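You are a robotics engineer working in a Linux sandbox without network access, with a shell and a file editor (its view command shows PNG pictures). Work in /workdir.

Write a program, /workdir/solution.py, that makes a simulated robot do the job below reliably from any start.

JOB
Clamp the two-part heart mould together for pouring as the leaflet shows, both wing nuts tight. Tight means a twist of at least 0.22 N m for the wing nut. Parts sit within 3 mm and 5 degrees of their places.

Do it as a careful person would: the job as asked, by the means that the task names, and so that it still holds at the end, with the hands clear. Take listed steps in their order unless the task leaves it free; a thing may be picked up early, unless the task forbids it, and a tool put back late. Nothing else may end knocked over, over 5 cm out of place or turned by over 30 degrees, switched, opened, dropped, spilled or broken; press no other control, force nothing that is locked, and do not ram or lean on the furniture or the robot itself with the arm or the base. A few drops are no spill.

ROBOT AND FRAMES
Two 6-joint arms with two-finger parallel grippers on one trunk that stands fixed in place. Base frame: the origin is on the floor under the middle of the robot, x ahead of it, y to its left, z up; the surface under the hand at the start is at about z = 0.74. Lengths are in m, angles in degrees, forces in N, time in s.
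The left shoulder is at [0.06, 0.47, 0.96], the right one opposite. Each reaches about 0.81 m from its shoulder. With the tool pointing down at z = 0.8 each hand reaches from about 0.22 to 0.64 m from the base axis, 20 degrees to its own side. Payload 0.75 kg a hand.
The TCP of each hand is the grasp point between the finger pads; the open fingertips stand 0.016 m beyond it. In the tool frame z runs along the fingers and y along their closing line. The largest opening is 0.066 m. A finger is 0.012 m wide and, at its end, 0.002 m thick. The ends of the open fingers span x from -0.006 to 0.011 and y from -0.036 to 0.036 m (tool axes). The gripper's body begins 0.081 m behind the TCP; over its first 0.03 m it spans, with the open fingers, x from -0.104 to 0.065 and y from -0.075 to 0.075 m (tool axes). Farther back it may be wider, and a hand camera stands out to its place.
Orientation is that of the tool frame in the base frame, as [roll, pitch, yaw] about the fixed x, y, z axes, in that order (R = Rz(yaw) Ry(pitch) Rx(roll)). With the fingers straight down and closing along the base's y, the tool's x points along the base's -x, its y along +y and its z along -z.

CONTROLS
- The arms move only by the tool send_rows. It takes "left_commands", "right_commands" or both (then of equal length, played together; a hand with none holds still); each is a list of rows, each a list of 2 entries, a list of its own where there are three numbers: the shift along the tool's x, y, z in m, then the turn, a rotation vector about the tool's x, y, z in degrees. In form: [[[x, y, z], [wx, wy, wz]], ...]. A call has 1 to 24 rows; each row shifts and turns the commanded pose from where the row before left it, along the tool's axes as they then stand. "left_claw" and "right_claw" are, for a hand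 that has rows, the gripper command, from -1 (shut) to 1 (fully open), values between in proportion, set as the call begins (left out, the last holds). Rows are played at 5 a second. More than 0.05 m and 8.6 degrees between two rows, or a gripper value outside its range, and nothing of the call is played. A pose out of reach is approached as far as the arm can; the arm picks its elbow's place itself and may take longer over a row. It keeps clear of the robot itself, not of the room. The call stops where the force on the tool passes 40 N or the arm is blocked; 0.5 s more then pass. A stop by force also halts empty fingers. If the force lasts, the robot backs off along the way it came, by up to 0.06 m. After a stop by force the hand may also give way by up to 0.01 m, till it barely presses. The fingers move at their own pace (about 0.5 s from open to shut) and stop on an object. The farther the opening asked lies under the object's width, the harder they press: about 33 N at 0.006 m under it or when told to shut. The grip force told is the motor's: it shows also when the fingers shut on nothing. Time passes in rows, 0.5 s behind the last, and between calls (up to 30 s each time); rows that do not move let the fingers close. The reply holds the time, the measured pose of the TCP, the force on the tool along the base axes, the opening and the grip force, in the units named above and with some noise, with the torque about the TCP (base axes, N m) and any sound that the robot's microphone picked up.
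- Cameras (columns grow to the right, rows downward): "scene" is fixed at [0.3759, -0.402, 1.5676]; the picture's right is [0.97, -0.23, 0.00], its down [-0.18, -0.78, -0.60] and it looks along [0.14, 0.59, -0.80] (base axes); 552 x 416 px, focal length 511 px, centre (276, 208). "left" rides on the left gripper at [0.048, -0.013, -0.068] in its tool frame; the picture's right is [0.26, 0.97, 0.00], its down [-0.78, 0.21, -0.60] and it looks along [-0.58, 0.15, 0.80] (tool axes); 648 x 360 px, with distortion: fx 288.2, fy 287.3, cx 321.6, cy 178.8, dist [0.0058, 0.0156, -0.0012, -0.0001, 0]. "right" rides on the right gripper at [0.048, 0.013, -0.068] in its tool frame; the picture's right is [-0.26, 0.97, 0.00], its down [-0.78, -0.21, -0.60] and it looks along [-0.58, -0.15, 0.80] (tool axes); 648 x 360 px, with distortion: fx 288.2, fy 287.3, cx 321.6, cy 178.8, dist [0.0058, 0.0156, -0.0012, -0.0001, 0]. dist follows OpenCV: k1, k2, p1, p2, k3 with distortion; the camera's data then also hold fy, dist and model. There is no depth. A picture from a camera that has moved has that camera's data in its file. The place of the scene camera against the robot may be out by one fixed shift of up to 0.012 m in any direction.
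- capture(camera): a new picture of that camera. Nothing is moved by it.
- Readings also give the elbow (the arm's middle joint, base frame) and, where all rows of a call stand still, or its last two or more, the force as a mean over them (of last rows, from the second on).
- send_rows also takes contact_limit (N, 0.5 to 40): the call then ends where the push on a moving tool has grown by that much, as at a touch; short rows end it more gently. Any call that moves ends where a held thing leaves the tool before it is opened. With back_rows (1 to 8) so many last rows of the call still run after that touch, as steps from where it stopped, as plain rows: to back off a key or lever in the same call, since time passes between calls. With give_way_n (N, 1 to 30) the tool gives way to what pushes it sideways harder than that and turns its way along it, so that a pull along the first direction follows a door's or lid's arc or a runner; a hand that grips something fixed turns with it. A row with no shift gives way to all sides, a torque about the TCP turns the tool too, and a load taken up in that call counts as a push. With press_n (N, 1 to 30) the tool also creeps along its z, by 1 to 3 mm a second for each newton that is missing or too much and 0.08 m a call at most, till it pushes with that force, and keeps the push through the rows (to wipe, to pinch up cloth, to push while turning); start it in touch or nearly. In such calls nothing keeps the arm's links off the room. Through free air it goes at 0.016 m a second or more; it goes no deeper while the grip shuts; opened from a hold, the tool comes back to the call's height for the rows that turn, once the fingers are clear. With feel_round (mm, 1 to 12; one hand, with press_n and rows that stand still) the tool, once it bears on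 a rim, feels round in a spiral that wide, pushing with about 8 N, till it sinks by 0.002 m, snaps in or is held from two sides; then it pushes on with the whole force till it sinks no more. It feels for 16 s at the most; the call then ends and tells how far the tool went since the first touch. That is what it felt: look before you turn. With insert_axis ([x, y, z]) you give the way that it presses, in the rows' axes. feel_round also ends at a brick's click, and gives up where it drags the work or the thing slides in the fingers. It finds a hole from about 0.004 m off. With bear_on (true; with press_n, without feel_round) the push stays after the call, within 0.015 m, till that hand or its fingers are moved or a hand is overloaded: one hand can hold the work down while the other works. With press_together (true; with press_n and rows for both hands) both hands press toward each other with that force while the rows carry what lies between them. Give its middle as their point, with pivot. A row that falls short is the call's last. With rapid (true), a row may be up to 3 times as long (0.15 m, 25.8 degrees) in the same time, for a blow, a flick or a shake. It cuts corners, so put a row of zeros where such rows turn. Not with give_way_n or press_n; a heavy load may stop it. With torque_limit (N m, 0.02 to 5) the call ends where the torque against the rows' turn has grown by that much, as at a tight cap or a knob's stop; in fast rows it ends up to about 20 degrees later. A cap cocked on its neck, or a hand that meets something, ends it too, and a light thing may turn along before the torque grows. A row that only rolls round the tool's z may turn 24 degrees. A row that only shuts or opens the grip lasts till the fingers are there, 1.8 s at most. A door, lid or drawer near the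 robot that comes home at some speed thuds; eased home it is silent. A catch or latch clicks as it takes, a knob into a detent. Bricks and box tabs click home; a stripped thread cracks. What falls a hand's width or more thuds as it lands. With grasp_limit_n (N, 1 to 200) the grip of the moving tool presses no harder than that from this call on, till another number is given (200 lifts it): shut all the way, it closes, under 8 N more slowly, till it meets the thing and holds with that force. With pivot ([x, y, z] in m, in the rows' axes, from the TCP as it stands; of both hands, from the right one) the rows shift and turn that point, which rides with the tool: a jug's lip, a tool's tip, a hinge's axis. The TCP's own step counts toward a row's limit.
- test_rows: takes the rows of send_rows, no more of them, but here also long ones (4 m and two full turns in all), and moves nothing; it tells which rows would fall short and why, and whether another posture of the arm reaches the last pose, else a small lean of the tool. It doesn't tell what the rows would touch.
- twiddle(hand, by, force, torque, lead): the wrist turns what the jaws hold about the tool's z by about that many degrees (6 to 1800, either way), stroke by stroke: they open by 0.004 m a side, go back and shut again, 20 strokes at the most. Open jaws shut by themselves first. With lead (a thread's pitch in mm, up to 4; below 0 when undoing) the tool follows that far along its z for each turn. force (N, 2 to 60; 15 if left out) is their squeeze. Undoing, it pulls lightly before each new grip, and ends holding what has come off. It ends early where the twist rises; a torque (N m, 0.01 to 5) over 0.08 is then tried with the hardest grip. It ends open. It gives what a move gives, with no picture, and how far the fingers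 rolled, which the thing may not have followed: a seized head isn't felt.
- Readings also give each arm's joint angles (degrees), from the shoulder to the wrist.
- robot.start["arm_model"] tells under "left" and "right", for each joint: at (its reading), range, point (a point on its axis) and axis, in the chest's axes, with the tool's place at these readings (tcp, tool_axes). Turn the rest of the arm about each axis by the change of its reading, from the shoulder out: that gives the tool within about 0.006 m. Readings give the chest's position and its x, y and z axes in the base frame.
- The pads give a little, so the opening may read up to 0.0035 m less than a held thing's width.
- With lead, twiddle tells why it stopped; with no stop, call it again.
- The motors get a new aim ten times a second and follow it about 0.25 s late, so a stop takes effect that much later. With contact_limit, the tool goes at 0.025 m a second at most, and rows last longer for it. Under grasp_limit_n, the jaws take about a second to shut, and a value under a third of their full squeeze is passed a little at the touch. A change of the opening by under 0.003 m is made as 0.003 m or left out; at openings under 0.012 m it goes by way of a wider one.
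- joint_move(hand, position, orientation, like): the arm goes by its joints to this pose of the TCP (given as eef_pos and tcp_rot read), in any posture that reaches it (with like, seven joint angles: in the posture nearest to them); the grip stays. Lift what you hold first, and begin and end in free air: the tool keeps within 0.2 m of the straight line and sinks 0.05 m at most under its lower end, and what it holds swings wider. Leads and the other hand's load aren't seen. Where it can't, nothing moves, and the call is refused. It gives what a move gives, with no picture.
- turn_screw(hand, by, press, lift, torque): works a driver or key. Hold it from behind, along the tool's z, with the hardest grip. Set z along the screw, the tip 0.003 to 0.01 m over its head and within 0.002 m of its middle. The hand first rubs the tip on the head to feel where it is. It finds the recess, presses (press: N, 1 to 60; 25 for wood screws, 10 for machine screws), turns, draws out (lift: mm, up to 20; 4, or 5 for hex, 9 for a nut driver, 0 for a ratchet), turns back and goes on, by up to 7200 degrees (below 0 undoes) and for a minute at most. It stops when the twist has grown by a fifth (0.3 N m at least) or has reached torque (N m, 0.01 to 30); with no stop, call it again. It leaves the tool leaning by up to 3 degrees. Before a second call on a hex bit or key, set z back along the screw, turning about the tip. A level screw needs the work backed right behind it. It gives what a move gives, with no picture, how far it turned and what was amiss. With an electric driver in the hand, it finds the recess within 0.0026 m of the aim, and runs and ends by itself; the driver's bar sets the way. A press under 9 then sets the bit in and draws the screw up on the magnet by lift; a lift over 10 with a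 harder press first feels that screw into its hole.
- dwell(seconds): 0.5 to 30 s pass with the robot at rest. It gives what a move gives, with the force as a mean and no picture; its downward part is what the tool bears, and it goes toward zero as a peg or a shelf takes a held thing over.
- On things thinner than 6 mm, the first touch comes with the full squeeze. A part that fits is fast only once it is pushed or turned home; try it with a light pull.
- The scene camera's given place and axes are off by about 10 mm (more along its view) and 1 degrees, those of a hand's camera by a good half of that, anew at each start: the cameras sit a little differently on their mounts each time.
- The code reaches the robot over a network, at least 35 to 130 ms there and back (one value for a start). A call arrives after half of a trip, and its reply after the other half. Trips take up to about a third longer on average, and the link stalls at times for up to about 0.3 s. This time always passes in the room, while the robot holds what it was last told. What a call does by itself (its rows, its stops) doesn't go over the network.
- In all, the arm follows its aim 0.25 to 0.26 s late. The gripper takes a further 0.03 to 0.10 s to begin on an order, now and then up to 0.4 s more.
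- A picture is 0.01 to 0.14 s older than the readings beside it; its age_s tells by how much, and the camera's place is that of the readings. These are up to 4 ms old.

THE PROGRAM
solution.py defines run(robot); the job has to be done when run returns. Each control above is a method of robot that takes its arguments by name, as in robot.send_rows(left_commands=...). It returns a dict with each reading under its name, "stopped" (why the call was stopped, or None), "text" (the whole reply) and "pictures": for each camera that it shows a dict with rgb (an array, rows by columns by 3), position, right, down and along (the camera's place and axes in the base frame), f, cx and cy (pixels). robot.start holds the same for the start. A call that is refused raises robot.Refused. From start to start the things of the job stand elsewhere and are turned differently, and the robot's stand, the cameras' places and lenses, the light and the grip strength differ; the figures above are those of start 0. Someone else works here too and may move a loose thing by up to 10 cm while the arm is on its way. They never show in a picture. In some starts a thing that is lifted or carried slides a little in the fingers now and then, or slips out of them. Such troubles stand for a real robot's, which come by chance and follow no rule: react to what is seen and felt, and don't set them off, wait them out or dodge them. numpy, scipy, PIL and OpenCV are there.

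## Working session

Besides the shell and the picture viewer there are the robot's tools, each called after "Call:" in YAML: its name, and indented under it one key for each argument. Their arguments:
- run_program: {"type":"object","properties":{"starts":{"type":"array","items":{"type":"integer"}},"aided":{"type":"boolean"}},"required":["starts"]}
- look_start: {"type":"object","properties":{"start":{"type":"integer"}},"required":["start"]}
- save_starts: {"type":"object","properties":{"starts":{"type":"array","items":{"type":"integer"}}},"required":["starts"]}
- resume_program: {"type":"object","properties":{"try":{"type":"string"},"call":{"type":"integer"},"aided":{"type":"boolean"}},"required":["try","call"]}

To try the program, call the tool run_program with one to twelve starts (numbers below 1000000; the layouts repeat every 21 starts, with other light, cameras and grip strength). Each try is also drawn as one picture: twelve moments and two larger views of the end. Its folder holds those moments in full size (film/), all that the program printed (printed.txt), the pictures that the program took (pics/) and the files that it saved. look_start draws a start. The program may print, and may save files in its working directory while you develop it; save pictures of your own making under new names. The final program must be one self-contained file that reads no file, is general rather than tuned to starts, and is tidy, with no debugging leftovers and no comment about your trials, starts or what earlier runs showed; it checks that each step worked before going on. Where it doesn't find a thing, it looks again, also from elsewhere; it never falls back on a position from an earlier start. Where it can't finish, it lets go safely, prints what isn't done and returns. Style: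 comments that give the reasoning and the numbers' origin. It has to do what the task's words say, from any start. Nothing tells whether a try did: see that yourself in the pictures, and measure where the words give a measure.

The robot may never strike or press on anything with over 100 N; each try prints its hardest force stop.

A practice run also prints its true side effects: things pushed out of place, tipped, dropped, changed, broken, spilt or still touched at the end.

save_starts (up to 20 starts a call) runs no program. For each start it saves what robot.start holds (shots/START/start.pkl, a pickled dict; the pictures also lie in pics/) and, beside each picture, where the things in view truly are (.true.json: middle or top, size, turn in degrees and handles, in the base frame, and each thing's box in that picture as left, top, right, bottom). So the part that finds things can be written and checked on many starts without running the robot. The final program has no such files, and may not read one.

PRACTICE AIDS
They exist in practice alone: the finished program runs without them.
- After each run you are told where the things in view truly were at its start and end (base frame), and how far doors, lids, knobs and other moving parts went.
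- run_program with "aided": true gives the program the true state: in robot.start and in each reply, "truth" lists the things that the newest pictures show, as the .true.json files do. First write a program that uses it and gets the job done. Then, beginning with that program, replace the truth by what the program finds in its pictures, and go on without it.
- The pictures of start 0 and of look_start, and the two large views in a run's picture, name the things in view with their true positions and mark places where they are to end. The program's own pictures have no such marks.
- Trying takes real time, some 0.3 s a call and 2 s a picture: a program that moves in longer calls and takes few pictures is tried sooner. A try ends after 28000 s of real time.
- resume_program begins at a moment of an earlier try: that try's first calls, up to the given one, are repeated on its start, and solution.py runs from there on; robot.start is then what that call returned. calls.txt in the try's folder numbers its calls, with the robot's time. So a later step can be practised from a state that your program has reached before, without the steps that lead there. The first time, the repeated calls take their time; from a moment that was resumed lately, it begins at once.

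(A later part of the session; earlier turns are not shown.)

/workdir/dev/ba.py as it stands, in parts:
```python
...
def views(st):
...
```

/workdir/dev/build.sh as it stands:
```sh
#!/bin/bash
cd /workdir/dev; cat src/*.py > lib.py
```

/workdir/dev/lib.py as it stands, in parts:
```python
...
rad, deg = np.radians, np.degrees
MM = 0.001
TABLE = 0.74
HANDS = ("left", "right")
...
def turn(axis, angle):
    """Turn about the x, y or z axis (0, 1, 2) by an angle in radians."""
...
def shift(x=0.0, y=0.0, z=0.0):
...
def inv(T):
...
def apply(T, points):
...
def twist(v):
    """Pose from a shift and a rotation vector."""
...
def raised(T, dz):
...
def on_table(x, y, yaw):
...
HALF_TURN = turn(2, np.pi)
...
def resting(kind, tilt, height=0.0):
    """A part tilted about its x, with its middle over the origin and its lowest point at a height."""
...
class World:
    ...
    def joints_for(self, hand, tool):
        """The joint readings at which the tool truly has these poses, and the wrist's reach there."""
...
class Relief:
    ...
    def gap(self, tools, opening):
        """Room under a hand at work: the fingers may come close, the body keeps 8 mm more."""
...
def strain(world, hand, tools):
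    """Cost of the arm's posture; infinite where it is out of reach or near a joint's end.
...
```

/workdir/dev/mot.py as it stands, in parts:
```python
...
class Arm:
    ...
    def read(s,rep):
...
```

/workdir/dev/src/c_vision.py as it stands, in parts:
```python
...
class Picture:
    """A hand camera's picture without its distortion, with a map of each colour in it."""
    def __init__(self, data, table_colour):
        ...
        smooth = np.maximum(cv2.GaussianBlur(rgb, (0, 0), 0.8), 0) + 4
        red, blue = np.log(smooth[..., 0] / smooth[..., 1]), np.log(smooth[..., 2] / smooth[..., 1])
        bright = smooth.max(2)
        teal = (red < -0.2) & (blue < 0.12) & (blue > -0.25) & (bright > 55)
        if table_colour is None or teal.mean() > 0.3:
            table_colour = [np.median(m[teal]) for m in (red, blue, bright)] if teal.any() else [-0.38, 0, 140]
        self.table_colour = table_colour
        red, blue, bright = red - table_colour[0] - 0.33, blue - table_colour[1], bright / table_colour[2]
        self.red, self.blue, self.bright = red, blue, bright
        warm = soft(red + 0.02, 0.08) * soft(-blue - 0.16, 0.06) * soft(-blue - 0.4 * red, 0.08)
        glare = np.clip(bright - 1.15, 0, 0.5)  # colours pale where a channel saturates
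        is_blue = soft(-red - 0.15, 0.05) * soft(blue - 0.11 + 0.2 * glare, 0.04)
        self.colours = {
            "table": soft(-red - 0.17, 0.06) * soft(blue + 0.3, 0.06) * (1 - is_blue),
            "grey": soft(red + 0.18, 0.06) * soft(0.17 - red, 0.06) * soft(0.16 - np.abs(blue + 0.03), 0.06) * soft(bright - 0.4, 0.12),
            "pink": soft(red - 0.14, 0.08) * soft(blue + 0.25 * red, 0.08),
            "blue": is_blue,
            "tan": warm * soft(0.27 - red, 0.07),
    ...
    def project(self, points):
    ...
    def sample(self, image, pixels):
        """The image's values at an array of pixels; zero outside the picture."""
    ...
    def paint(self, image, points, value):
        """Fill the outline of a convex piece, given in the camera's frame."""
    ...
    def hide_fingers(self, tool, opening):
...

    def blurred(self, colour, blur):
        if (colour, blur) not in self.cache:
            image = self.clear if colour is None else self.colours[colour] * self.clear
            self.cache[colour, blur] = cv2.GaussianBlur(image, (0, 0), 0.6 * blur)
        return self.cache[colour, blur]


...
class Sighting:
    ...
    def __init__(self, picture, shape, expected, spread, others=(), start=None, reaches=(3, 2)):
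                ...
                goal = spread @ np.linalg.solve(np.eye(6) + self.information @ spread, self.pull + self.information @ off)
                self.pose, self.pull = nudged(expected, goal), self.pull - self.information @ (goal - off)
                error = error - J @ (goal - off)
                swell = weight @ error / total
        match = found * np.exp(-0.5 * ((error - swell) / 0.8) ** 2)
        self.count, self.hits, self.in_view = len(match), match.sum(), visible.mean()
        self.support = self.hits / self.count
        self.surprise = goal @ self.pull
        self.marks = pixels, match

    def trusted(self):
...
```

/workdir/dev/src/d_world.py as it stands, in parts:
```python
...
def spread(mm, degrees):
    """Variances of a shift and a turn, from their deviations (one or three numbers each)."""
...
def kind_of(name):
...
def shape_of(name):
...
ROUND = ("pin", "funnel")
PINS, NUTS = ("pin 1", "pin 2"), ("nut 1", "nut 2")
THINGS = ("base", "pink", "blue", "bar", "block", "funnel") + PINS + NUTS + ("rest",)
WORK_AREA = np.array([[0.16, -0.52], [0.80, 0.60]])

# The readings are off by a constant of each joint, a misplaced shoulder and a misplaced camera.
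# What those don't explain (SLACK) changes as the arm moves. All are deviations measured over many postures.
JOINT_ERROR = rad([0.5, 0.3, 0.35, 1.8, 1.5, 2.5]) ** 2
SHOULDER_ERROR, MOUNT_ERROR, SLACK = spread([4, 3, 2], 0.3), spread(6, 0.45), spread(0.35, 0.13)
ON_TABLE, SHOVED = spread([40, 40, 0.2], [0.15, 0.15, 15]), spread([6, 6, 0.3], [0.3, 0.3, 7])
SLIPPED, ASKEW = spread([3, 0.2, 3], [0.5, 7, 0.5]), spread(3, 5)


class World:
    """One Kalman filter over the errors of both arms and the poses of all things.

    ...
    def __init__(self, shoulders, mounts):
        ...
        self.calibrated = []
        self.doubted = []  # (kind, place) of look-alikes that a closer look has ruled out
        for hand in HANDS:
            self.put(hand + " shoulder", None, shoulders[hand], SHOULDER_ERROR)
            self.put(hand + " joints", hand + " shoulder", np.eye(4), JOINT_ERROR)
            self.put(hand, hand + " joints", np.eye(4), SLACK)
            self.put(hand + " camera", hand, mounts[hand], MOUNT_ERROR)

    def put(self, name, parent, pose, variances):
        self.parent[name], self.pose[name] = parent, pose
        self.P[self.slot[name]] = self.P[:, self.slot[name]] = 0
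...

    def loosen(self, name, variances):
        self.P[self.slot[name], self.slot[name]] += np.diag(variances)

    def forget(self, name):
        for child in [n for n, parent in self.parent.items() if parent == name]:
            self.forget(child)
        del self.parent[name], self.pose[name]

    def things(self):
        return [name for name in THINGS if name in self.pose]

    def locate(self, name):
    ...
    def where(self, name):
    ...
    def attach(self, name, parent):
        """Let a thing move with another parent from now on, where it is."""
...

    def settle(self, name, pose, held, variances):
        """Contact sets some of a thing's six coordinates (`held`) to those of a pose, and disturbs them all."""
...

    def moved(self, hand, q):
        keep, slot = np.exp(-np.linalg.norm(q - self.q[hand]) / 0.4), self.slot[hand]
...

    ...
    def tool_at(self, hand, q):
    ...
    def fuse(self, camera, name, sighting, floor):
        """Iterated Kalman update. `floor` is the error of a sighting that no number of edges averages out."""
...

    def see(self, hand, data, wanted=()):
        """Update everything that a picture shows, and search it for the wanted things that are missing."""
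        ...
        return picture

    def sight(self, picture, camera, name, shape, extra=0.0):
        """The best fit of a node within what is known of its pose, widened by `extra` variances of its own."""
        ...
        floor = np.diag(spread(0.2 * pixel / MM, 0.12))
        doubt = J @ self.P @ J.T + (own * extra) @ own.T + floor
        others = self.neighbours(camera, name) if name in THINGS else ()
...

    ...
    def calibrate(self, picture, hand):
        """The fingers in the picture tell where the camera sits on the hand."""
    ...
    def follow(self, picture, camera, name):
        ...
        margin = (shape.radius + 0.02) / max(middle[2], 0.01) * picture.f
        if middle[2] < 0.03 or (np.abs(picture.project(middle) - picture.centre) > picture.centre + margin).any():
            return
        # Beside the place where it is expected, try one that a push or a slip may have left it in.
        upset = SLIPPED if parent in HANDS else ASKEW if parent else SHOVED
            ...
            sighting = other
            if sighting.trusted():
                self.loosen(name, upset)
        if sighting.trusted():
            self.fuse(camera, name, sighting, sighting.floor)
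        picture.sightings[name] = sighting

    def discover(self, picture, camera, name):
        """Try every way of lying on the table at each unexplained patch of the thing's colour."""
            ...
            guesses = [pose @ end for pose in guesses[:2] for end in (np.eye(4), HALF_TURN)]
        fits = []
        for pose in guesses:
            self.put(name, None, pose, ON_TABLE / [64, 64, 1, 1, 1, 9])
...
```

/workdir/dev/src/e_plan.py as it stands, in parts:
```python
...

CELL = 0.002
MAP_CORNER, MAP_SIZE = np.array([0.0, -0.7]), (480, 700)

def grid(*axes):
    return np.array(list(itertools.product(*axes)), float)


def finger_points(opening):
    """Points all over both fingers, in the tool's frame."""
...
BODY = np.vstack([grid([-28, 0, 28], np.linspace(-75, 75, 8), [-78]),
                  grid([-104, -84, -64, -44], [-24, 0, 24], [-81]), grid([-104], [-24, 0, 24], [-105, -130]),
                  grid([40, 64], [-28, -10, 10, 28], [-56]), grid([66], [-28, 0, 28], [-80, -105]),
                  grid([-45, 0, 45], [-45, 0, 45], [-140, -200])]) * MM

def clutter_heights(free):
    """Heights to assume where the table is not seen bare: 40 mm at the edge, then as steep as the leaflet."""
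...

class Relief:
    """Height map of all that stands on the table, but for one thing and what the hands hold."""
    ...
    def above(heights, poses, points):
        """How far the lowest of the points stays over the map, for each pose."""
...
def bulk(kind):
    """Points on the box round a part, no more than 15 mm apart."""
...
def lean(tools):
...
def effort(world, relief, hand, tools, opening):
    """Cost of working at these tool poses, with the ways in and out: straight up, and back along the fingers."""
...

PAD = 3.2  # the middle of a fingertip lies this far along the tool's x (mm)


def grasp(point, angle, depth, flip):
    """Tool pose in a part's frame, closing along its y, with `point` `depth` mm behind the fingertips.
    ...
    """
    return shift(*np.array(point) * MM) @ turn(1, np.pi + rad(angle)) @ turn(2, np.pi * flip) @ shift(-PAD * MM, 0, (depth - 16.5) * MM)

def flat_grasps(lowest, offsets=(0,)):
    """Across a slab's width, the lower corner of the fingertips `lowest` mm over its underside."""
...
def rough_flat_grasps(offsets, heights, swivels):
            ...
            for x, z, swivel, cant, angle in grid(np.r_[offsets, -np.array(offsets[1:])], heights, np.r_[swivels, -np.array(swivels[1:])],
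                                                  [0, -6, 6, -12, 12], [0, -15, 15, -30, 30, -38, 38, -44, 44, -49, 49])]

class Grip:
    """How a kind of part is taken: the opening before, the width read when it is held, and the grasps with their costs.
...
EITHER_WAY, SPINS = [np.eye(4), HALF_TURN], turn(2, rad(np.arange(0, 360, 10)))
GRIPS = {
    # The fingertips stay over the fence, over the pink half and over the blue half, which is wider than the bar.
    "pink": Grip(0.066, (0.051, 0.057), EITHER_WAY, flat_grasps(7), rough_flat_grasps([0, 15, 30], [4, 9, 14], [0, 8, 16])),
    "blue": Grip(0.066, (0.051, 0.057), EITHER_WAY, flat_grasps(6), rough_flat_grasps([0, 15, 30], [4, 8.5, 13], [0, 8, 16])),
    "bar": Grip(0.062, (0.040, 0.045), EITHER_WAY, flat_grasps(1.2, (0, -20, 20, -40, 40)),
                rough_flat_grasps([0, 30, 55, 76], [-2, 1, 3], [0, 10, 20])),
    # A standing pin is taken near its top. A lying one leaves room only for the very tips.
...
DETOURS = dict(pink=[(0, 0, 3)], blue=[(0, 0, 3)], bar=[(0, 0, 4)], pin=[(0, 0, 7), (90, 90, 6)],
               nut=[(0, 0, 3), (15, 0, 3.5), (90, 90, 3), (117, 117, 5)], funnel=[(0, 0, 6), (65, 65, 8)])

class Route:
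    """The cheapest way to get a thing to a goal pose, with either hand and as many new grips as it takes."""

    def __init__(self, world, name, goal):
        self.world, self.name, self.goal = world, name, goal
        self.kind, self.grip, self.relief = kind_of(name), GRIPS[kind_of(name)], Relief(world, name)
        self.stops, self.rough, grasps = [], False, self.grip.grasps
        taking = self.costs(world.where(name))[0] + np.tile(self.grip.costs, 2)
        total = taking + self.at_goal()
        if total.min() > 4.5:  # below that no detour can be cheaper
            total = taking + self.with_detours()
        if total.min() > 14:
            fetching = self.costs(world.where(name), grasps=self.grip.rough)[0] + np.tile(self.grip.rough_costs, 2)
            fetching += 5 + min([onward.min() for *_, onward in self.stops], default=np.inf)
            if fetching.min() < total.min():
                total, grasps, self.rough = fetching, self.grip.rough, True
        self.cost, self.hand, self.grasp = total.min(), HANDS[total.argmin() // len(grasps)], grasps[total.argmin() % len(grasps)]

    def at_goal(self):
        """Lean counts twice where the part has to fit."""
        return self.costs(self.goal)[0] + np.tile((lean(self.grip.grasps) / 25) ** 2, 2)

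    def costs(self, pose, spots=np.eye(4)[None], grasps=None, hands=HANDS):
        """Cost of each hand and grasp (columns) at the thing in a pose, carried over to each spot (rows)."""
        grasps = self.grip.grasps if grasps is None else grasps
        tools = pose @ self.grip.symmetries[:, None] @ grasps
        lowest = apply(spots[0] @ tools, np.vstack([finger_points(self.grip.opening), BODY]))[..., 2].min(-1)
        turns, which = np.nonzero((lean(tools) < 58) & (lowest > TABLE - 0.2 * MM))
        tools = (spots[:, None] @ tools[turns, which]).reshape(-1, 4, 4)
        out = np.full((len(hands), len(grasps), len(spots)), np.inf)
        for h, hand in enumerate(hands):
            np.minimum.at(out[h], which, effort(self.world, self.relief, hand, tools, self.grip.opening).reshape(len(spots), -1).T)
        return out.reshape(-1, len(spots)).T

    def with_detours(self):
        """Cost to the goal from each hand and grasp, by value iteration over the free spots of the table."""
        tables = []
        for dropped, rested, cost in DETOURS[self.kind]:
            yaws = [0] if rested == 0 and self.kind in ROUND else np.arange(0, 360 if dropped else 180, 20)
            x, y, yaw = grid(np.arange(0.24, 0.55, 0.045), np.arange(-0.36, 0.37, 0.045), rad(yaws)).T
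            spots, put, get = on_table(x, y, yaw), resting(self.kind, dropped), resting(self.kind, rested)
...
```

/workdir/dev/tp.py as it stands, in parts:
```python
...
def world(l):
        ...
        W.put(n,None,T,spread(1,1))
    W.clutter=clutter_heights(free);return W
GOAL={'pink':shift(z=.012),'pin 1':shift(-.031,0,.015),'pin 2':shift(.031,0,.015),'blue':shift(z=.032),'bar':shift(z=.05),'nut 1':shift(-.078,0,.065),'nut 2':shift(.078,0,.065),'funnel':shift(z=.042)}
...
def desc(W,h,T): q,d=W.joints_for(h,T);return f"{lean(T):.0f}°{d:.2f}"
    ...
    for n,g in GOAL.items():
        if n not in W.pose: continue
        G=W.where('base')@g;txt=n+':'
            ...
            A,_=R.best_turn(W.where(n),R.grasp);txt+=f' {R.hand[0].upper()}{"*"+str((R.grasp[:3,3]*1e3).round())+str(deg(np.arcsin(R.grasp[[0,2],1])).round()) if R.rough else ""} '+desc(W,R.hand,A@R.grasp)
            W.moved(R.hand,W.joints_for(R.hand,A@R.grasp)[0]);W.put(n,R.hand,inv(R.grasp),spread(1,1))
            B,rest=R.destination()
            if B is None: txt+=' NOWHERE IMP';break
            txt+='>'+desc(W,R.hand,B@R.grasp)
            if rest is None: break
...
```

```bash
cd /workdir/dev/src; python3 - <<'E'
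import re
s=open('d_world.py').read()
s=s.replace('''WORK_AREA = np.array([[0.16, -0.52], [0.80, 0.60]])
''','''WORK_AREA = np.array([[0.16, -0.52], [0.80, 0.60]])
CELL, MAP_CORNER, MAP_SIZE = 0.002, np.array([0.0, -0.7]), (480, 700)  # maps of the table: rows along x, columns along y
PADS = np.array([3.2, 0, 11]) * MM  # where a held part sits in the tool's frame
''')
s=s.replace('''        self.doubted = []  # (kind, place) of look-alikes that a closer look has ruled out
''','''        self.doubted = []  # (kind, place) of look-alikes that a closer look has ruled out
        self.misses, self.last = dict.fromkeys(THINGS, 0), {}  # pictures that lacked a thing; where a lost one was
        self.views, self.bare, self.clutter = [], np.zeros(MAP_SIZE, bool), np.zeros(MAP_SIZE, np.float32)
''')
s=s.replace('''    def loosen(self, name, variances):
        self.P[self.slot[name], self.slot[name]] += np.diag(variances)

    def forget(self, name):
        for child in [n for n, parent in self.parent.items() if parent == name]:
            self.forget(child)
        del self.parent[name], self.pose[name]

    def things(self):
        return [name for name in THINGS if name in self.pose]
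''','''    def disturbance(self, name, variances):
        """Covariance of a shift and a turn. A held thing turns about the pads."""
        A = np.eye(6)
        if name in THINGS and self.parent[name] in HANDS:
            A[:3, 3:] = np.cross(np.eye(3), self.pose[name][:3, 3] - PADS).T
        return A * variances @ A.T

    def loosen(self, name, variances):
        self.P[self.slot[name], self.slot[name]] += self.disturbance(name, variances)

    def forget(self, name):
        """What sits on a forgotten thing comes back with it."""
        self.last[name], self.misses[name] = self.where(name), 0
        del self.parent[name], self.pose[name]

    def knows(self, name):
        return name is None or name in self.pose and self.knows(self.parent[name])

    def things(self):
        return [name for name in THINGS if self.knows(name)]

    def held(self, hand):
        return next((name for name in THINGS if self.parent.get(name) == hand), None)
''')
a=s.index('    def settle(');b=s.index('    def moved(')
s=s[:a]+'''    def clamp(self, name, hand):
        """The shut pads have centred a thing between them and turned it flush with them."""
        self.attach(name, hand)
        R = self.pose[name][:3, :3]
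        across = {"nut": R[:, 0], **dict.fromkeys(ROUND, [0, 1, 0] - R[1, 2] * R[:, 2])}.get(kind_of(name), R[:, 1])
        axis = np.cross(across / np.linalg.norm(across), [0, np.sign(across[1]), 0])
        flush = twist(np.r_[PADS, axis / np.sinc(np.arcsin(np.linalg.norm(axis)) / np.pi)]) @ shift(*-PADS) @ self.pose[name]
        flush[1, 3] = 0
        index = np.arange(len(self.P))[self.slot[name]][[1, 3, 5]]
        self.pose[name], self.P[index], self.P[:, index] = flush, 0, 0
        self.loosen(name, GRIPPED.get(kind_of(name), GRIPPED[None]))

'''+s[b:]
s=s.replace('''SLIPPED, ASKEW = spread([3, 0.2, 3], [0.5, 7, 0.5]), spread(3, 5)
''','''SLIPPED, ASKEW = spread([3, 0.2, 3], [0.5, 7, 0.5]), spread(3, 5)
# How well the pads fix a thing, in the tool's axes. Round edges fix it less well than flat sides.
GRIPPED = {None: spread([0.4, 0.15, 0.4], [0.3, 1, 0.2]), "pin": spread([0.4, 0.1, 0.4], [0.5, 2.5, 0.5]),
           "nut": spread([0.7, 0.2, 0.7], [2, 4, 3]), "funnel": spread([1, 0.2, 0.6], [1, 2.5, 1])}
''')
a=s.index('    def see(');b=s.index('    def sight(')
s=s[:a]+'''    def see(self, hand, data, survey=False):
        """Update everything that a picture shows and search it for what is missing. Gives the names of what it shows."""
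        picture, camera = Picture(data, self.table_colour[hand]), hand + " camera"
        self.table_colour[hand] = picture.table_colour
        self.picture, picture.sightings = picture, {}  #D
        if not self.held(hand):
            self.calibrate(picture, hand)
        picture.hide_fingers(inv(self.pose[camera]), self.opening[hand])
        shown = [name for name in self.things() if shape_of(name).colour and self.knows(name) and self.follow(picture, camera, name)]
        shown += [name for name in THINGS[:-1] if name not in self.pose and self.discover(picture, camera, name)]
        if survey:
            self.views.append((hand, self.q[hand], picture))
            picture.keep_only("table")
        return shown

    def chart(self):
        """Map the unknown things: wherever the survey's pictures show neither bare table nor a known thing."""
        in_view = np.zeros(MAP_SIZE, bool)
        for hand, q, picture in self.views:
            eye, bare = inv(self.tool_at(hand, q) @ self.pose[hand + " camera"]), (picture.colours["table"] > 0.5).astype(np.uint8)
            known = np.zeros_like(bare)
            for name in self.things():
                for V, _ in shape_of(name).pieces:
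                    picture.paint(known, apply(eye @ self.where(name), V), 1)
            cells = np.moveaxis(np.indices(MAP_SIZE), 0, -1) * CELL + MAP_CORNER
            points = apply(eye, np.dstack([cells, np.full(MAP_SIZE, TABLE)]))
            pixels = picture.project(points)
            seen = (picture.sample(picture.clear, pixels) > 0.99) & (points[..., 2] > 0)
            self.bare |= seen & (picture.sample(bare | cv2.dilate(known, np.ones((7, 7))), pixels) > 0)
            in_view |= seen
        # Specks of paint are no obstacle. The rest is taken as 40 mm high at its edge, and as steep as the leaflet.
        taken = cv2.morphologyEx((~self.bare).astype(np.uint8), cv2.MORPH_OPEN, np.ones((5, 5)))
        inside = cv2.distanceTransform(taken, cv2.DIST_L2, 5) * CELL
        in_view[:round((WORK_AREA[0, 0] + 0.06) / CELL)] = False  # the robot's own low stand
        self.clutter = (taken * np.minimum(0.04 + 1.8 * inside * in_view, 0.28)).astype(np.float32)

'''+s[b:]
s=s.replace('''        doubt = J @ self.P @ J.T + (own * extra) @ own.T + floor''','''        doubt = J @ self.P @ J.T + own @ self.disturbance(name, extra) @ own.T + floor''')
s=s.replace('''picture.centre + margin).any():
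            return
''','''picture.centre + margin).any():
            return False
''')
s=s.replace('''        if sighting.trusted():
            self.fuse(camera, name, sighting, sighting.floor)
        picture.sightings[name] = sighting
''','''        picture.sightings[name] = sighting  #D
        if sighting.trusted():
            self.fuse(camera, name, sighting, sighting.floor)
            self.misses[name] = 0
        elif parent is None and sighting.count > 30 and max(sighting.support, other.support) < 0.3:
            self.misses[name] += 1
            if self.misses[name] == 2:
                self.forget(name)
        return sighting.trusted()
''')
a=s.index('        fits = []\n')
s=s[:a]+'''        fits, last = [], self.last.get(name)
        # A bar that has been moved may lie on its stand, beside it or half on it.
        unsure = spread([0, 0, 8], [4, 3, 0]) * (kind == "bar" and last is not None)
        for pose in guesses:
            if kind == "base" and last is not None and pose[:3, 0] @ last[:3, 0] < 0:
                pose = pose @ HALF_TURN
            self.put(name, None, pose, ON_TABLE / [64, 64, 1, 1, 1, 9] + unsure)
            fits.append((self.sight(picture, camera, name, shape), pose))
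            del self.parent[name], self.pose[name]
        sighting, pose = max(fits, key=lambda fit: fit[0].support * fit[0].in_view, default=(None, None))
        if not (sighting and sighting.trusted() and sighting.support > (0.8 if kind == "block" else 0.6) and sighting.in_view > 0.7):
            return False
        self.put(name, None, pose, ON_TABLE + unsure)
        self.fuse(camera, name, sighting, sighting.floor)
        picture.sightings[name] = sighting  #D
        if kind == "bar" and last is None:
            self.put("rest", name, shift(z=-12 * MM), spread(0.1, 0.1))
            self.attach("rest", None)
        return True
'''
s=s.replace('''            self.put(hand + " camera", hand, mounts[hand], MOUNT_ERROR)
''','''            self.put(hand + " camera", hand, mounts[hand], MOUNT_ERROR)
        for pin, x in zip(PINS, (-45, -5)):  # they stand in two holes of the block
            self.put(pin, "block", shift(x * MM, 0, 8 * MM), spread([0.3, 0.3, 0.2], 1))
''')
open('d_world.py','w').write(s)

s=open('c_vision.py').read()
s=s.replace("        self.marks = pixels, match\n","        self.marks = pixels, match  #D\n")
s=s.replace('''    def blurred(self''','''    def keep_only(self, colour):
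        self.colours, self.cache = {colour: self.colours[colour]}, {}

    def blurred(self''')
s=s.replace("        self.red, self.blue, self.bright = red, blue, bright\n","")
open('c_vision.py','w').write(s)

s=open('e_plan.py').read()
a=s.index('CELL = 0.002');b=s.index('def grid(')
s=s[:a]+s[b:]
a=s.index('def clutter_heights');b=s.index('class Relief')
s=s[:a]+s[b:]
open('e_plan.py','w').write(s)
E
sed -n 1,12p e_plan.py; df -h /workdir | tail -1; du -sh /workdir/runs
```

```text
# ---------------------------------------------------------------- room for the hand

def grid(*axes):
    return np.array(list(itertools.product(*axes)), float)


def finger_points(opening):
    """Points all over both fingers, in the tool's frame."""
    points = []
    for z in (16.5, 11, 5, -2, -10, -19, -29, -40, -52, -65):
/dev/vda        252G  2.2G   79G   3% /
685M	/workdir/runs
```

```bash
cd /workdir/dev/src; python3 - <<'E'
s=open('e_plan.py').read()
s=s.replace("PAD = 3.2  # the middle of a fingertip lies this far along the tool's x (mm)\n\n\n","")
s=s.replace("shift(-PAD * MM, 0, (depth - 16.5) * MM)","shift(-PADS[0], 0, (depth - 16.5) * MM)")
s=s.replace('''[0, -6, 6, -12, 12], [0, -15, 15, -30, 30, -38, 38, -44, 44, -49, 49])]''','''[0, -6, 6, -12, 12], [0, -15, 15, -30, 30, -36, 36, -40, 40, -44, 44, -48, 48])]''')
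s=s.replace('''Grip(0.062, (0.040, 0.045), EITHER_WAY, flat_grasps(1.2, (0, -20, 20, -40, 40)),
                rough_flat_grasps([0, 30, 55, 76], [-2, 1, 3], [0, 10, 20])),''','''Grip(0.058, (0.040, 0.045), EITHER_WAY, flat_grasps(1.8, (0, -20, 20, -40, 40)),
                rough_flat_grasps([0, 30, 55, 76], [-1, 1.8, 3.5], [0, 10, 20, 28])),''')
s=s.replace("[4, 9, 14], [0, 8, 16])","[4, 9, 14], [0, 7, 14, 20])").replace("[4, 8.5, 13], [0, 8, 16])","[4, 8.5, 13], [0, 7, 14, 20])")
a=s.index('class Route:')
s=s[:a]+'''class Route:
    """The cheapest way to get a thing to a goal pose, with either hand and as many new grips as it takes."""

    def __init__(self, world, name, goal):
        self.world, self.name, self.kind, self.grip = world, name, kind_of(name), GRIPS[kind_of(name)]
        self.goals = goal @ (SPINS[:18] if self.kind == "nut" else np.eye(4)[None])  # a nut fits at any turn
        self.relief, self.stops = Relief(world, name), []
        self.rough, self.opening, grasps = False, self.grip.opening, self.grip.grasps
        taking = self.costs(world.where(name))[0] + np.tile(self.grip.costs, 2)
        total = taking + self.at_goal()
        if total.min() > 4.5:  # below that no detour can be cheaper
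            total = taking + self.with_detours()
        if total.min() > 14:
            fetching = self.costs(world.where(name), grasps=self.grip.rough, opening=WIDEST)[0] + np.tile(self.grip.rough_costs, 2)
            fetching += 5 + min([onward.min() for *_, onward in self.stops], default=np.inf)
            if fetching.min() < total.min():
                total, grasps, self.rough, self.opening = fetching, self.grip.rough, True, WIDEST
        self.cost, self.hand, self.grasp = total.min(), HANDS[total.argmin() // len(grasps)], grasps[total.argmin() % len(grasps)]

    def at_goal(self):
        """Lean counts twice where the part has to fit."""
        return self.costs(np.eye(4), self.goals).min(0) + np.tile((lean(self.grip.grasps) / 25) ** 2, 2)

    def costs(self, pose, spots=np.eye(4)[None], grasps=None, hands=HANDS, opening=None):
        """Cost of each hand and grasp (columns) at the thing in a pose, carried over to each spot (rows)."""
        grasps, opening = self.grip.grasps if grasps is None else grasps, opening or self.grip.opening
        tools = pose @ self.grip.symmetries[:, None] @ grasps
        turns, which = np.nonzero(lean(tools) < 58)
        lowest = apply(spots[0] @ tools[turns, which], np.vstack([finger_points(opening), BODY]))[..., 2].min(-1)
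        turns, which = turns[lowest > TABLE - 0.2 * MM], which[lowest > TABLE - 0.2 * MM]
        tools = (spots[:, None] @ tools[turns, which]).reshape(-1, 4, 4)
        out = np.full((len(hands), len(grasps), len(spots)), np.inf)
        for h, hand in enumerate(hands):
            np.minimum.at(out[h], which, effort(self.world, self.relief, hand, tools, opening).reshape(len(spots), -1).T)
        return out.reshape(-1, len(spots)).T

    def with_detours(self):
        """Cost to the goal from each hand and grasp, by value iteration over the free spots of the table."""
        tables = []
        for dropped, rested, cost in DETOURS[self.kind]:
            yaws = [0] if rested == 0 and self.kind in ROUND else np.arange(0, 360 if dropped else 180, 20)
            step = 0.03 if self.kind == "bar" else 0.045  # there are few places for the long bar
            x, y, yaw = grid(np.arange(0.24, 0.58, step), np.arange(-0.405, 0.41, step), rad(yaws)).T
            spots, put, get = on_table(x, y, yaw), resting(self.kind, dropped), resting(self.kind, rested)
            points = apply(get, bulk(self.kind))
            spots = spots[self.relief.above(self.relief.wide, spots, points * [1.05, 1.15, 0]) > -MM]
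            if len(spots):
                taking = self.costs(get, spots)
                tables.append((spots, put, get, taking if dropped == rested else self.costs(put, spots), taking, cost))
        ahead = direct = self.at_goal()
        for _ in range(4):
            self.stops = [(spots, put, get, cost + (taking + np.tile(self.grip.costs, 2) + ahead).min(1))
                          for spots, put, get, _, taking, cost in tables]
            ahead = np.min([direct] + [(table[3] + stop[3][:, None]).min(0) for table, stop in zip(tables, self.stops)], 0)
        return ahead

    def best_turn(self, poses, grasp):
        """Of all poses that look like these, the one that suits the hand best with this grasp, and its cost."""
        poses = (poses[..., None, :, :] @ self.grip.symmetries).reshape(-1, 4, 4)
        costs = effort(self.world, self.relief, self.hand, poses @ grasp, self.opening)
        return poses[costs.argmin()], costs.min()

    def destination(self):
        """Where to take the thing as it now sits in the hand: (pose, pose it will come to rest in, or None at the goal)."""
        held, here = inv(self.world.pose[self.name]), self.world.where(self.name)[:2, 3]
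        pose, cost = self.best_turn(self.goals, held)
        cost += np.inf if self.rough else (lean(held) / 25) ** 2
        if not self.stops and cost > 12:
            self.with_detours()
        options = [(cost, pose, None)]
        for spots, put, get, onward in self.stops:
            # Where the fingertips stand out under the part, it is let go that much over the table.
            over = MM - min(0, apply(put @ self.grip.symmetries @ held, finger_points(self.opening))[..., 2].min(1).max())
            if over < 0.014:
                costs = self.costs(raised(put, over), spots, held[None], [self.hand], self.opening)[:, 0] + onward + (over / 0.004) ** 2
                k = (costs + np.linalg.norm(spots[:, :2, 3] - here, axis=1)).argmin()
                pose = self.best_turn(raised(spots[k] @ put, over), held)[0]
                options.append((costs[k], raised(pose, -MM), spots[k] @ get @ inv(raised(spots[k] @ put, over)) @ pose))
        cost, pose, rest = min(options, key=lambda option: option[0])
        return (pose, rest) if np.isfinite(cost) else (None, None)
'''
s=s.replace('''def grid(*axes):''','''WIDEST = 0.066


def grid(*axes):''')
s=s.replace("Grip(0.066,","Grip(WIDEST,")
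open('e_plan.py','w').write(s)
t=open('../tp.py').read()
t=t.replace("W.clutter=clutter_heights(free);return W","W.clutter=(~free*np.minimum(.04+1.8*cv2.distanceTransform((~free).astype(np.uint8),cv2.DIST_L2,5)*CELL,.28)).astype(np.float32);W.clutter[:110]=np.minimum(W.clutter[:110],.04);return W")
t=t.replace("W.put(n,R.hand,inv(R.grasp),spread(1,1))","W.put(n,None,A,spread(1,1));W.clamp(n,R.hand) if not(R.rough and n[0]=='n') else W.attach(n,R.hand)").replace("desc(W,R.hand,B@R.grasp)","desc(W,R.hand,B@inv(W.pose[n]))").replace("if n not in W.pose: continue","if not W.knows(n) or W.parent[n]: continue")
open('../tp.py','w').write(t)
E
cd ..; ./build.sh; export OMP_NUM_THREADS=1; (python3 tp.py 4 11 12 > p1.txt &  python3 tp.py 13 17 > p2.txt; wait); cat p1.txt p2.txt
```

```text
4 30s pink:[3] L 0°0.48>0°0.54(t0) R 0°0.54>0°0.47 | pin 1:[0] R 0°0.51>0°0.49 | blue:[5] L 25°0.54>25°0.54(t0) R 0°0.52>0°0.47 | bar:[14] R*[87. -3. 14.][10.  6.] 31°0.57>29°0.52(t0) R 0°0.35>0°0.47 | nut 1:[11] L 15°0.54>15°0.52(t90) R 35°0.53>40°0.50(t0) R 0°0.37>0°0.52 | nut 2:[10] R 0°0.46>0°0.46(t90) R 35°0.53>40°0.50(t0) R 0°0.37>0°0.44 | funnel:[0] R 0°0.41>0°0.47
11 33s pink:[3] L 20°0.49>20°0.56 | pin 1:[0] R 5°0.53>5°0.48 | pin 2:[0] R 0°0.52>0°0.53 | blue:[4] L 25°0.55>25°0.56 | bar: IMPOSSIBLE [(0.806, 16), (0.694, 87)] | nut 1:[10] R 0°0.43>0°0.39(t90) R 35°0.48>40°0.51(t0) R 0°0.38>0°0.48 | nut 2:[14] R 30°0.56>30°0.47(t90) R 35°0.51>40°0.51(t0) R 5°0.39>5°0.55 | funnel:[1] R 15°0.54>15°0.47
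12 17s pink:[2] L 20°0.51>20°0.55 | pin 1:[1] R 15°0.45>15°0.54 | pin 2:[2] R 20°0.53>20°0.55 | blue:[6] L 20°0.58>20°0.55 | bar:[18] R*[89. -3. 14.][10.  6.] 40°0.57>39°0.53(t0) L 15°0.38>15°0.55 | nut 1:[8] R 35°0.34>40°0.47(t0) R 10°0.38>10°0.54 | nut 2:[10] R 45°0.54>45°0.53 | funnel:[2] R 20°0.53>20°0.54
13 29s pink:[9] L 30°0.41>30°0.59 | pin 1:[8] R 35°0.53>35°0.58 | pin 2:[3] R 25°0.53>25°0.56 | blue:[11] L 20°0.55>20°0.52(t0) R 35°0.53>35°0.56 | bar: IMPOSSIBLE [(0.795, 33), (0.713, 70)] | nut 1:[10] R 25°0.48>50°0.53(t0) L 15°0.53>15°0.55 | nut 2:[10] R 35°0.56>40°0.51(t0) R 15°0.43>15°0.56 | funnel:[6] R 35°0.53>35°0.55
17 25s pink:[3] L 25°0.53>25°0.55 | pin 1:[7] R 35°0.57>35°0.54 | pin 2:[6] R 30°0.57>30°0.50 | blue: IMPOSSIBLE [(0.673, 82), (0.919, 11)] | bar:[23] L*[-85.  -5.  19.][-28.   0.] 48°0.57>48°0.49(t0) R 15°0.54>15°0.55 | nut 1:[7] R 40°0.48>35°0.46(t0) R 0°0.37>0°0.54 | nut 2:[8] R 25°0.49>50°0.52(t0) L 5°0.54>5°0.55 | funnel:[1] R 10°0.53>10°0.55
```

```bash
cd /workdir/dev; cat > tp2.py <<'E'
import sys;sys.argv=sys.argv[:1]+['99']
src=open('tp.py').read().split('ALL=')[0];exec(src)
for l,n in ((11,'bar'),(13,'bar'),(17,'blue')):
    W=world(l)
    for m,g in GOAL.items():
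        if m==n: break
        W.put(m,None,W.where('base')@g,spread(1,1))
    R=Relief(W,n);G=GRIPS[n];T=(W.where(n)@G.symmetries[:,None]@G.rough).reshape(-1,4,4)
    for h in HANDS:
        q,d=W.joints_for(h,T);gap=R.gap(T,.066);s=strain(W,h,T);e=effort(W,R,h,T,.066)
        print(l,n,h,'reach ok',(d<.597).sum(),'strain ok',np.isfinite(s).sum(),'gap ok',(np.isfinite(s)&(gap>-.0002)).sum(),'effort',np.isfinite(e).sum(),'min reach with gap',d[gap>-.0002].min())
        for i in np.flatnonzero(np.isfinite(s))[np.argsort(-gap[np.isfinite(s)])[:3]]: print('   ',deg(q[i]),d[i].round(3),lean(T[i]).round(),'fing',R.above(R.near,T[i],finger_points(.066)).round(4),'body',R.above(R.wide,T[i],BODY).round(4),(G.rough[i%len(G.rough)][:3,3]*1e3).round(),deg(np.arcsin(G.rough[i%len(G.rough)][[0,2],1])).round())
E
OMP_NUM_THREADS=1 python3 tp2.py
```

```text
11 bar left reach ok 363 strain ok 0 gap ok 0 effort 0 min reach with gap 0.5747633657837251
11 bar right reach ok 20 strain ok 0 gap ok 0 effort 0 min reach with gap 0.6033178442897735
13 bar left reach ok 227 strain ok 1 gap ok 0 effort 0 min reach with gap 0.6089379682074568
    [ -38.45   65.9    49.8    -8.5    16.23 -161.67] 0.572 48.0 fing -0.0214 body -0.0698 [88.  8. 13.] [-28.  -6.]
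13 bar right reach ok 206 strain ok 0 gap ok 0 effort 0 min reach with gap 0.5999236909137782
17 blue left reach ok 150 strain ok 0 gap ok 0 effort 0 min reach with gap 0.6010059754910323
17 blue right reach ok 0 strain ok 0 gap ok 0 effort 0 min reach with gap 0.732497767850345
```

```bash
cd /workdir/dev; cat >> tp2.py <<'E'
        ok=np.flatnonzero(gap>-.0002)
        for i in ok[np.argsort(d[ok])[:5]]: print('  >',deg(q[i]),d[i].round(3),lean(T[i]).round(),(G.rough[i%len(G.rough)][:3,3]*1e3).round(),deg(np.arcsin(G.rough[i%len(G.rough)][[0,2],1])).round())
E
OMP_NUM_THREADS=1 python3 tp2.py
```

```text
11 bar left reach ok 363 strain ok 0 gap ok 0 effort 0 min reach with gap 0.5747633657837251
  > [-42.13  66.72  48.23  -1.31  15.93 -14.39] 0.575 49.0 [-86.  -2.  14.] [-27. -12.]
  > [-42.13  66.95  48.12  -1.32  15.82 -14.38] 0.575 49.0 [-86.  -2.  12.] [-27. -12.]
  > [-40.39  67.13  47.37 -22.49  18.02  43.37] 0.576 49.0 [-86.  -3.  14.] [ 0. 12.]
  > [-40.39  67.36  47.25 -22.62  17.92  43.51] 0.576 49.0 [-86.  -3.  12.] [ 0. 12.]
  > [-41.7   66.67  47.19  -7.07  18.03  16.72] 0.576 48.0 [-86.  -3.  17.] [-10.   6.]
11 bar right reach ok 20 strain ok 0 gap ok 0 effort 0 min reach with gap 0.6033178442897735
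  > [ 36.51  77.54  21.98 -38.62  59.85  86.67] 0.603 41.0 [70. -7. 15.] [-27.  12.]
  > [ 35.38  79.86  15.61 -32.45  62.94  80.78] 0.606 38.0 [71. -6. 15.] [-27.  12.]
  > [ 35.38  80.28  15.07 -32.42  63.03  80.71] 0.606 38.0 [71. -6. 13.] [-27.  12.]
  > [ 33.63  80.89  11.31 -24.61  66.26  74.56] 0.61 32.0 [73. -5. 15.] [-27.  12.]
  > [ 33.63  81.05  11.31 -24.63  66.11  74.63] 0.61 32.0 [73. -5. 14.] [-27.  12.]
13 bar left reach ok 227 strain ok 1 gap ok 0 effort 0 min reach with gap 0.6089379682074568
    [ -38.45   65.9    49.8    -8.5    16.23 -161.67] 0.572 48.0 fing -0.0214 body -0.0698 [88.  8. 13.] [-28.  -6.]
  > [ -33.38   82.23   11.31  -24.76   53.58 -139.43] 0.609 40.0 [89.  2. 17.] [-10.   0.]
  > [ -33.38   82.39   11.31  -24.81   53.44 -139.35] 0.609 40.0 [89.  2. 16.] [-10.   0.]
  > [-30.45  83.71  11.31 -40.05  54.11  59.6 ] 0.613 48.0 [-86.   0.  21.] [0. 0.]
  > [ -32.02   82.56   11.31  -29.85   56.92 -139.23] 0.618 40.0 [89.  1. 14.] [-10.   6.]
  > [ -32.02   82.71   11.31  -29.9    56.78 -139.14] 0.618 40.0 [89.  1. 12.] [-10.   6.]
13 bar right reach ok 206 strain ok 0 gap ok 0 effort 0 min reach with gap 0.5999236909137782
  > [ 17.14  75.82  27.47  48.66  58.87 -79.5 ] 0.6 48.0 [-85.   5.  21.] [28.  0.]
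  > [ 17.14  76.09  27.26  48.69  58.83 -79.55] 0.6 48.0 [-85.   5.  19.] [28.  0.]
  > [ 19.14  76.61  25.85  47.93  57.96 -77.24] 0.601 48.0 [-64.   5.  21.] [28.  0.]
  > [ 19.14  76.89  25.62  47.95  57.93 -77.28] 0.601 48.0 [-64.   5.  19.] [28.  0.]
  > [ 21.52  78.58  21.84  46.46  57.64 -73.6 ] 0.603 48.0 [-39.   5.  21.] [28.  0.]
17 blue left reach ok 150 strain ok 0 gap ok 0 effort 0 min reach with gap 0.6010059754910323
  > [-32.82  77.18  25.95  49.7   63.79 -92.33] 0.601 48.0 [21.  5. 27.] [20. -6.]
  > [-32.82  77.96  25.24  49.72  63.75 -92.39] 0.601 48.0 [21.  5. 22.] [20. -6.]
  > [-34.26  77.68  24.93  49.62  65.19 -92.9 ] 0.602 48.0 [ 6.  5. 27.] [20. -6.]
  > [-34.26  78.49  24.16  49.64  65.17 -92.93] 0.602 48.0 [ 6.  5. 22.] [20. -6.]
  > [-31.82  77.28  23.71  44.38  64.52 -87.92] 0.602 44.0 [22.  5. 27.] [20. -6.]
17 blue right reach ok 0 strain ok 0 gap ok 0 effort 0 min reach with gap 0.732497767850345
  > [47.33 83.4  11.31 -0.88 37.02 -6.88] 0.732 48.0 [-40.   3.  27.] [ 7. -6.]
  > [47.75 83.4  11.31 -4.17 37.13 13.63] 0.733 48.0 [-40.   2.  27.] [20.  6.]
  > [46.44 83.4  11.31  4.86 37.18  1.55] 0.733 48.0 [-40.   1.  27.] [14.  6.]
  > [47.33 83.75 11.31 -0.88 36.67 -6.87] 0.733 48.0 [-40.   3.  22.] [ 7. -6.]
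  > [47.65 83.08 11.31 -3.22 37.68  4.32] 0.733 48.0 [-40.   2.  30.] [14.  0.]
```

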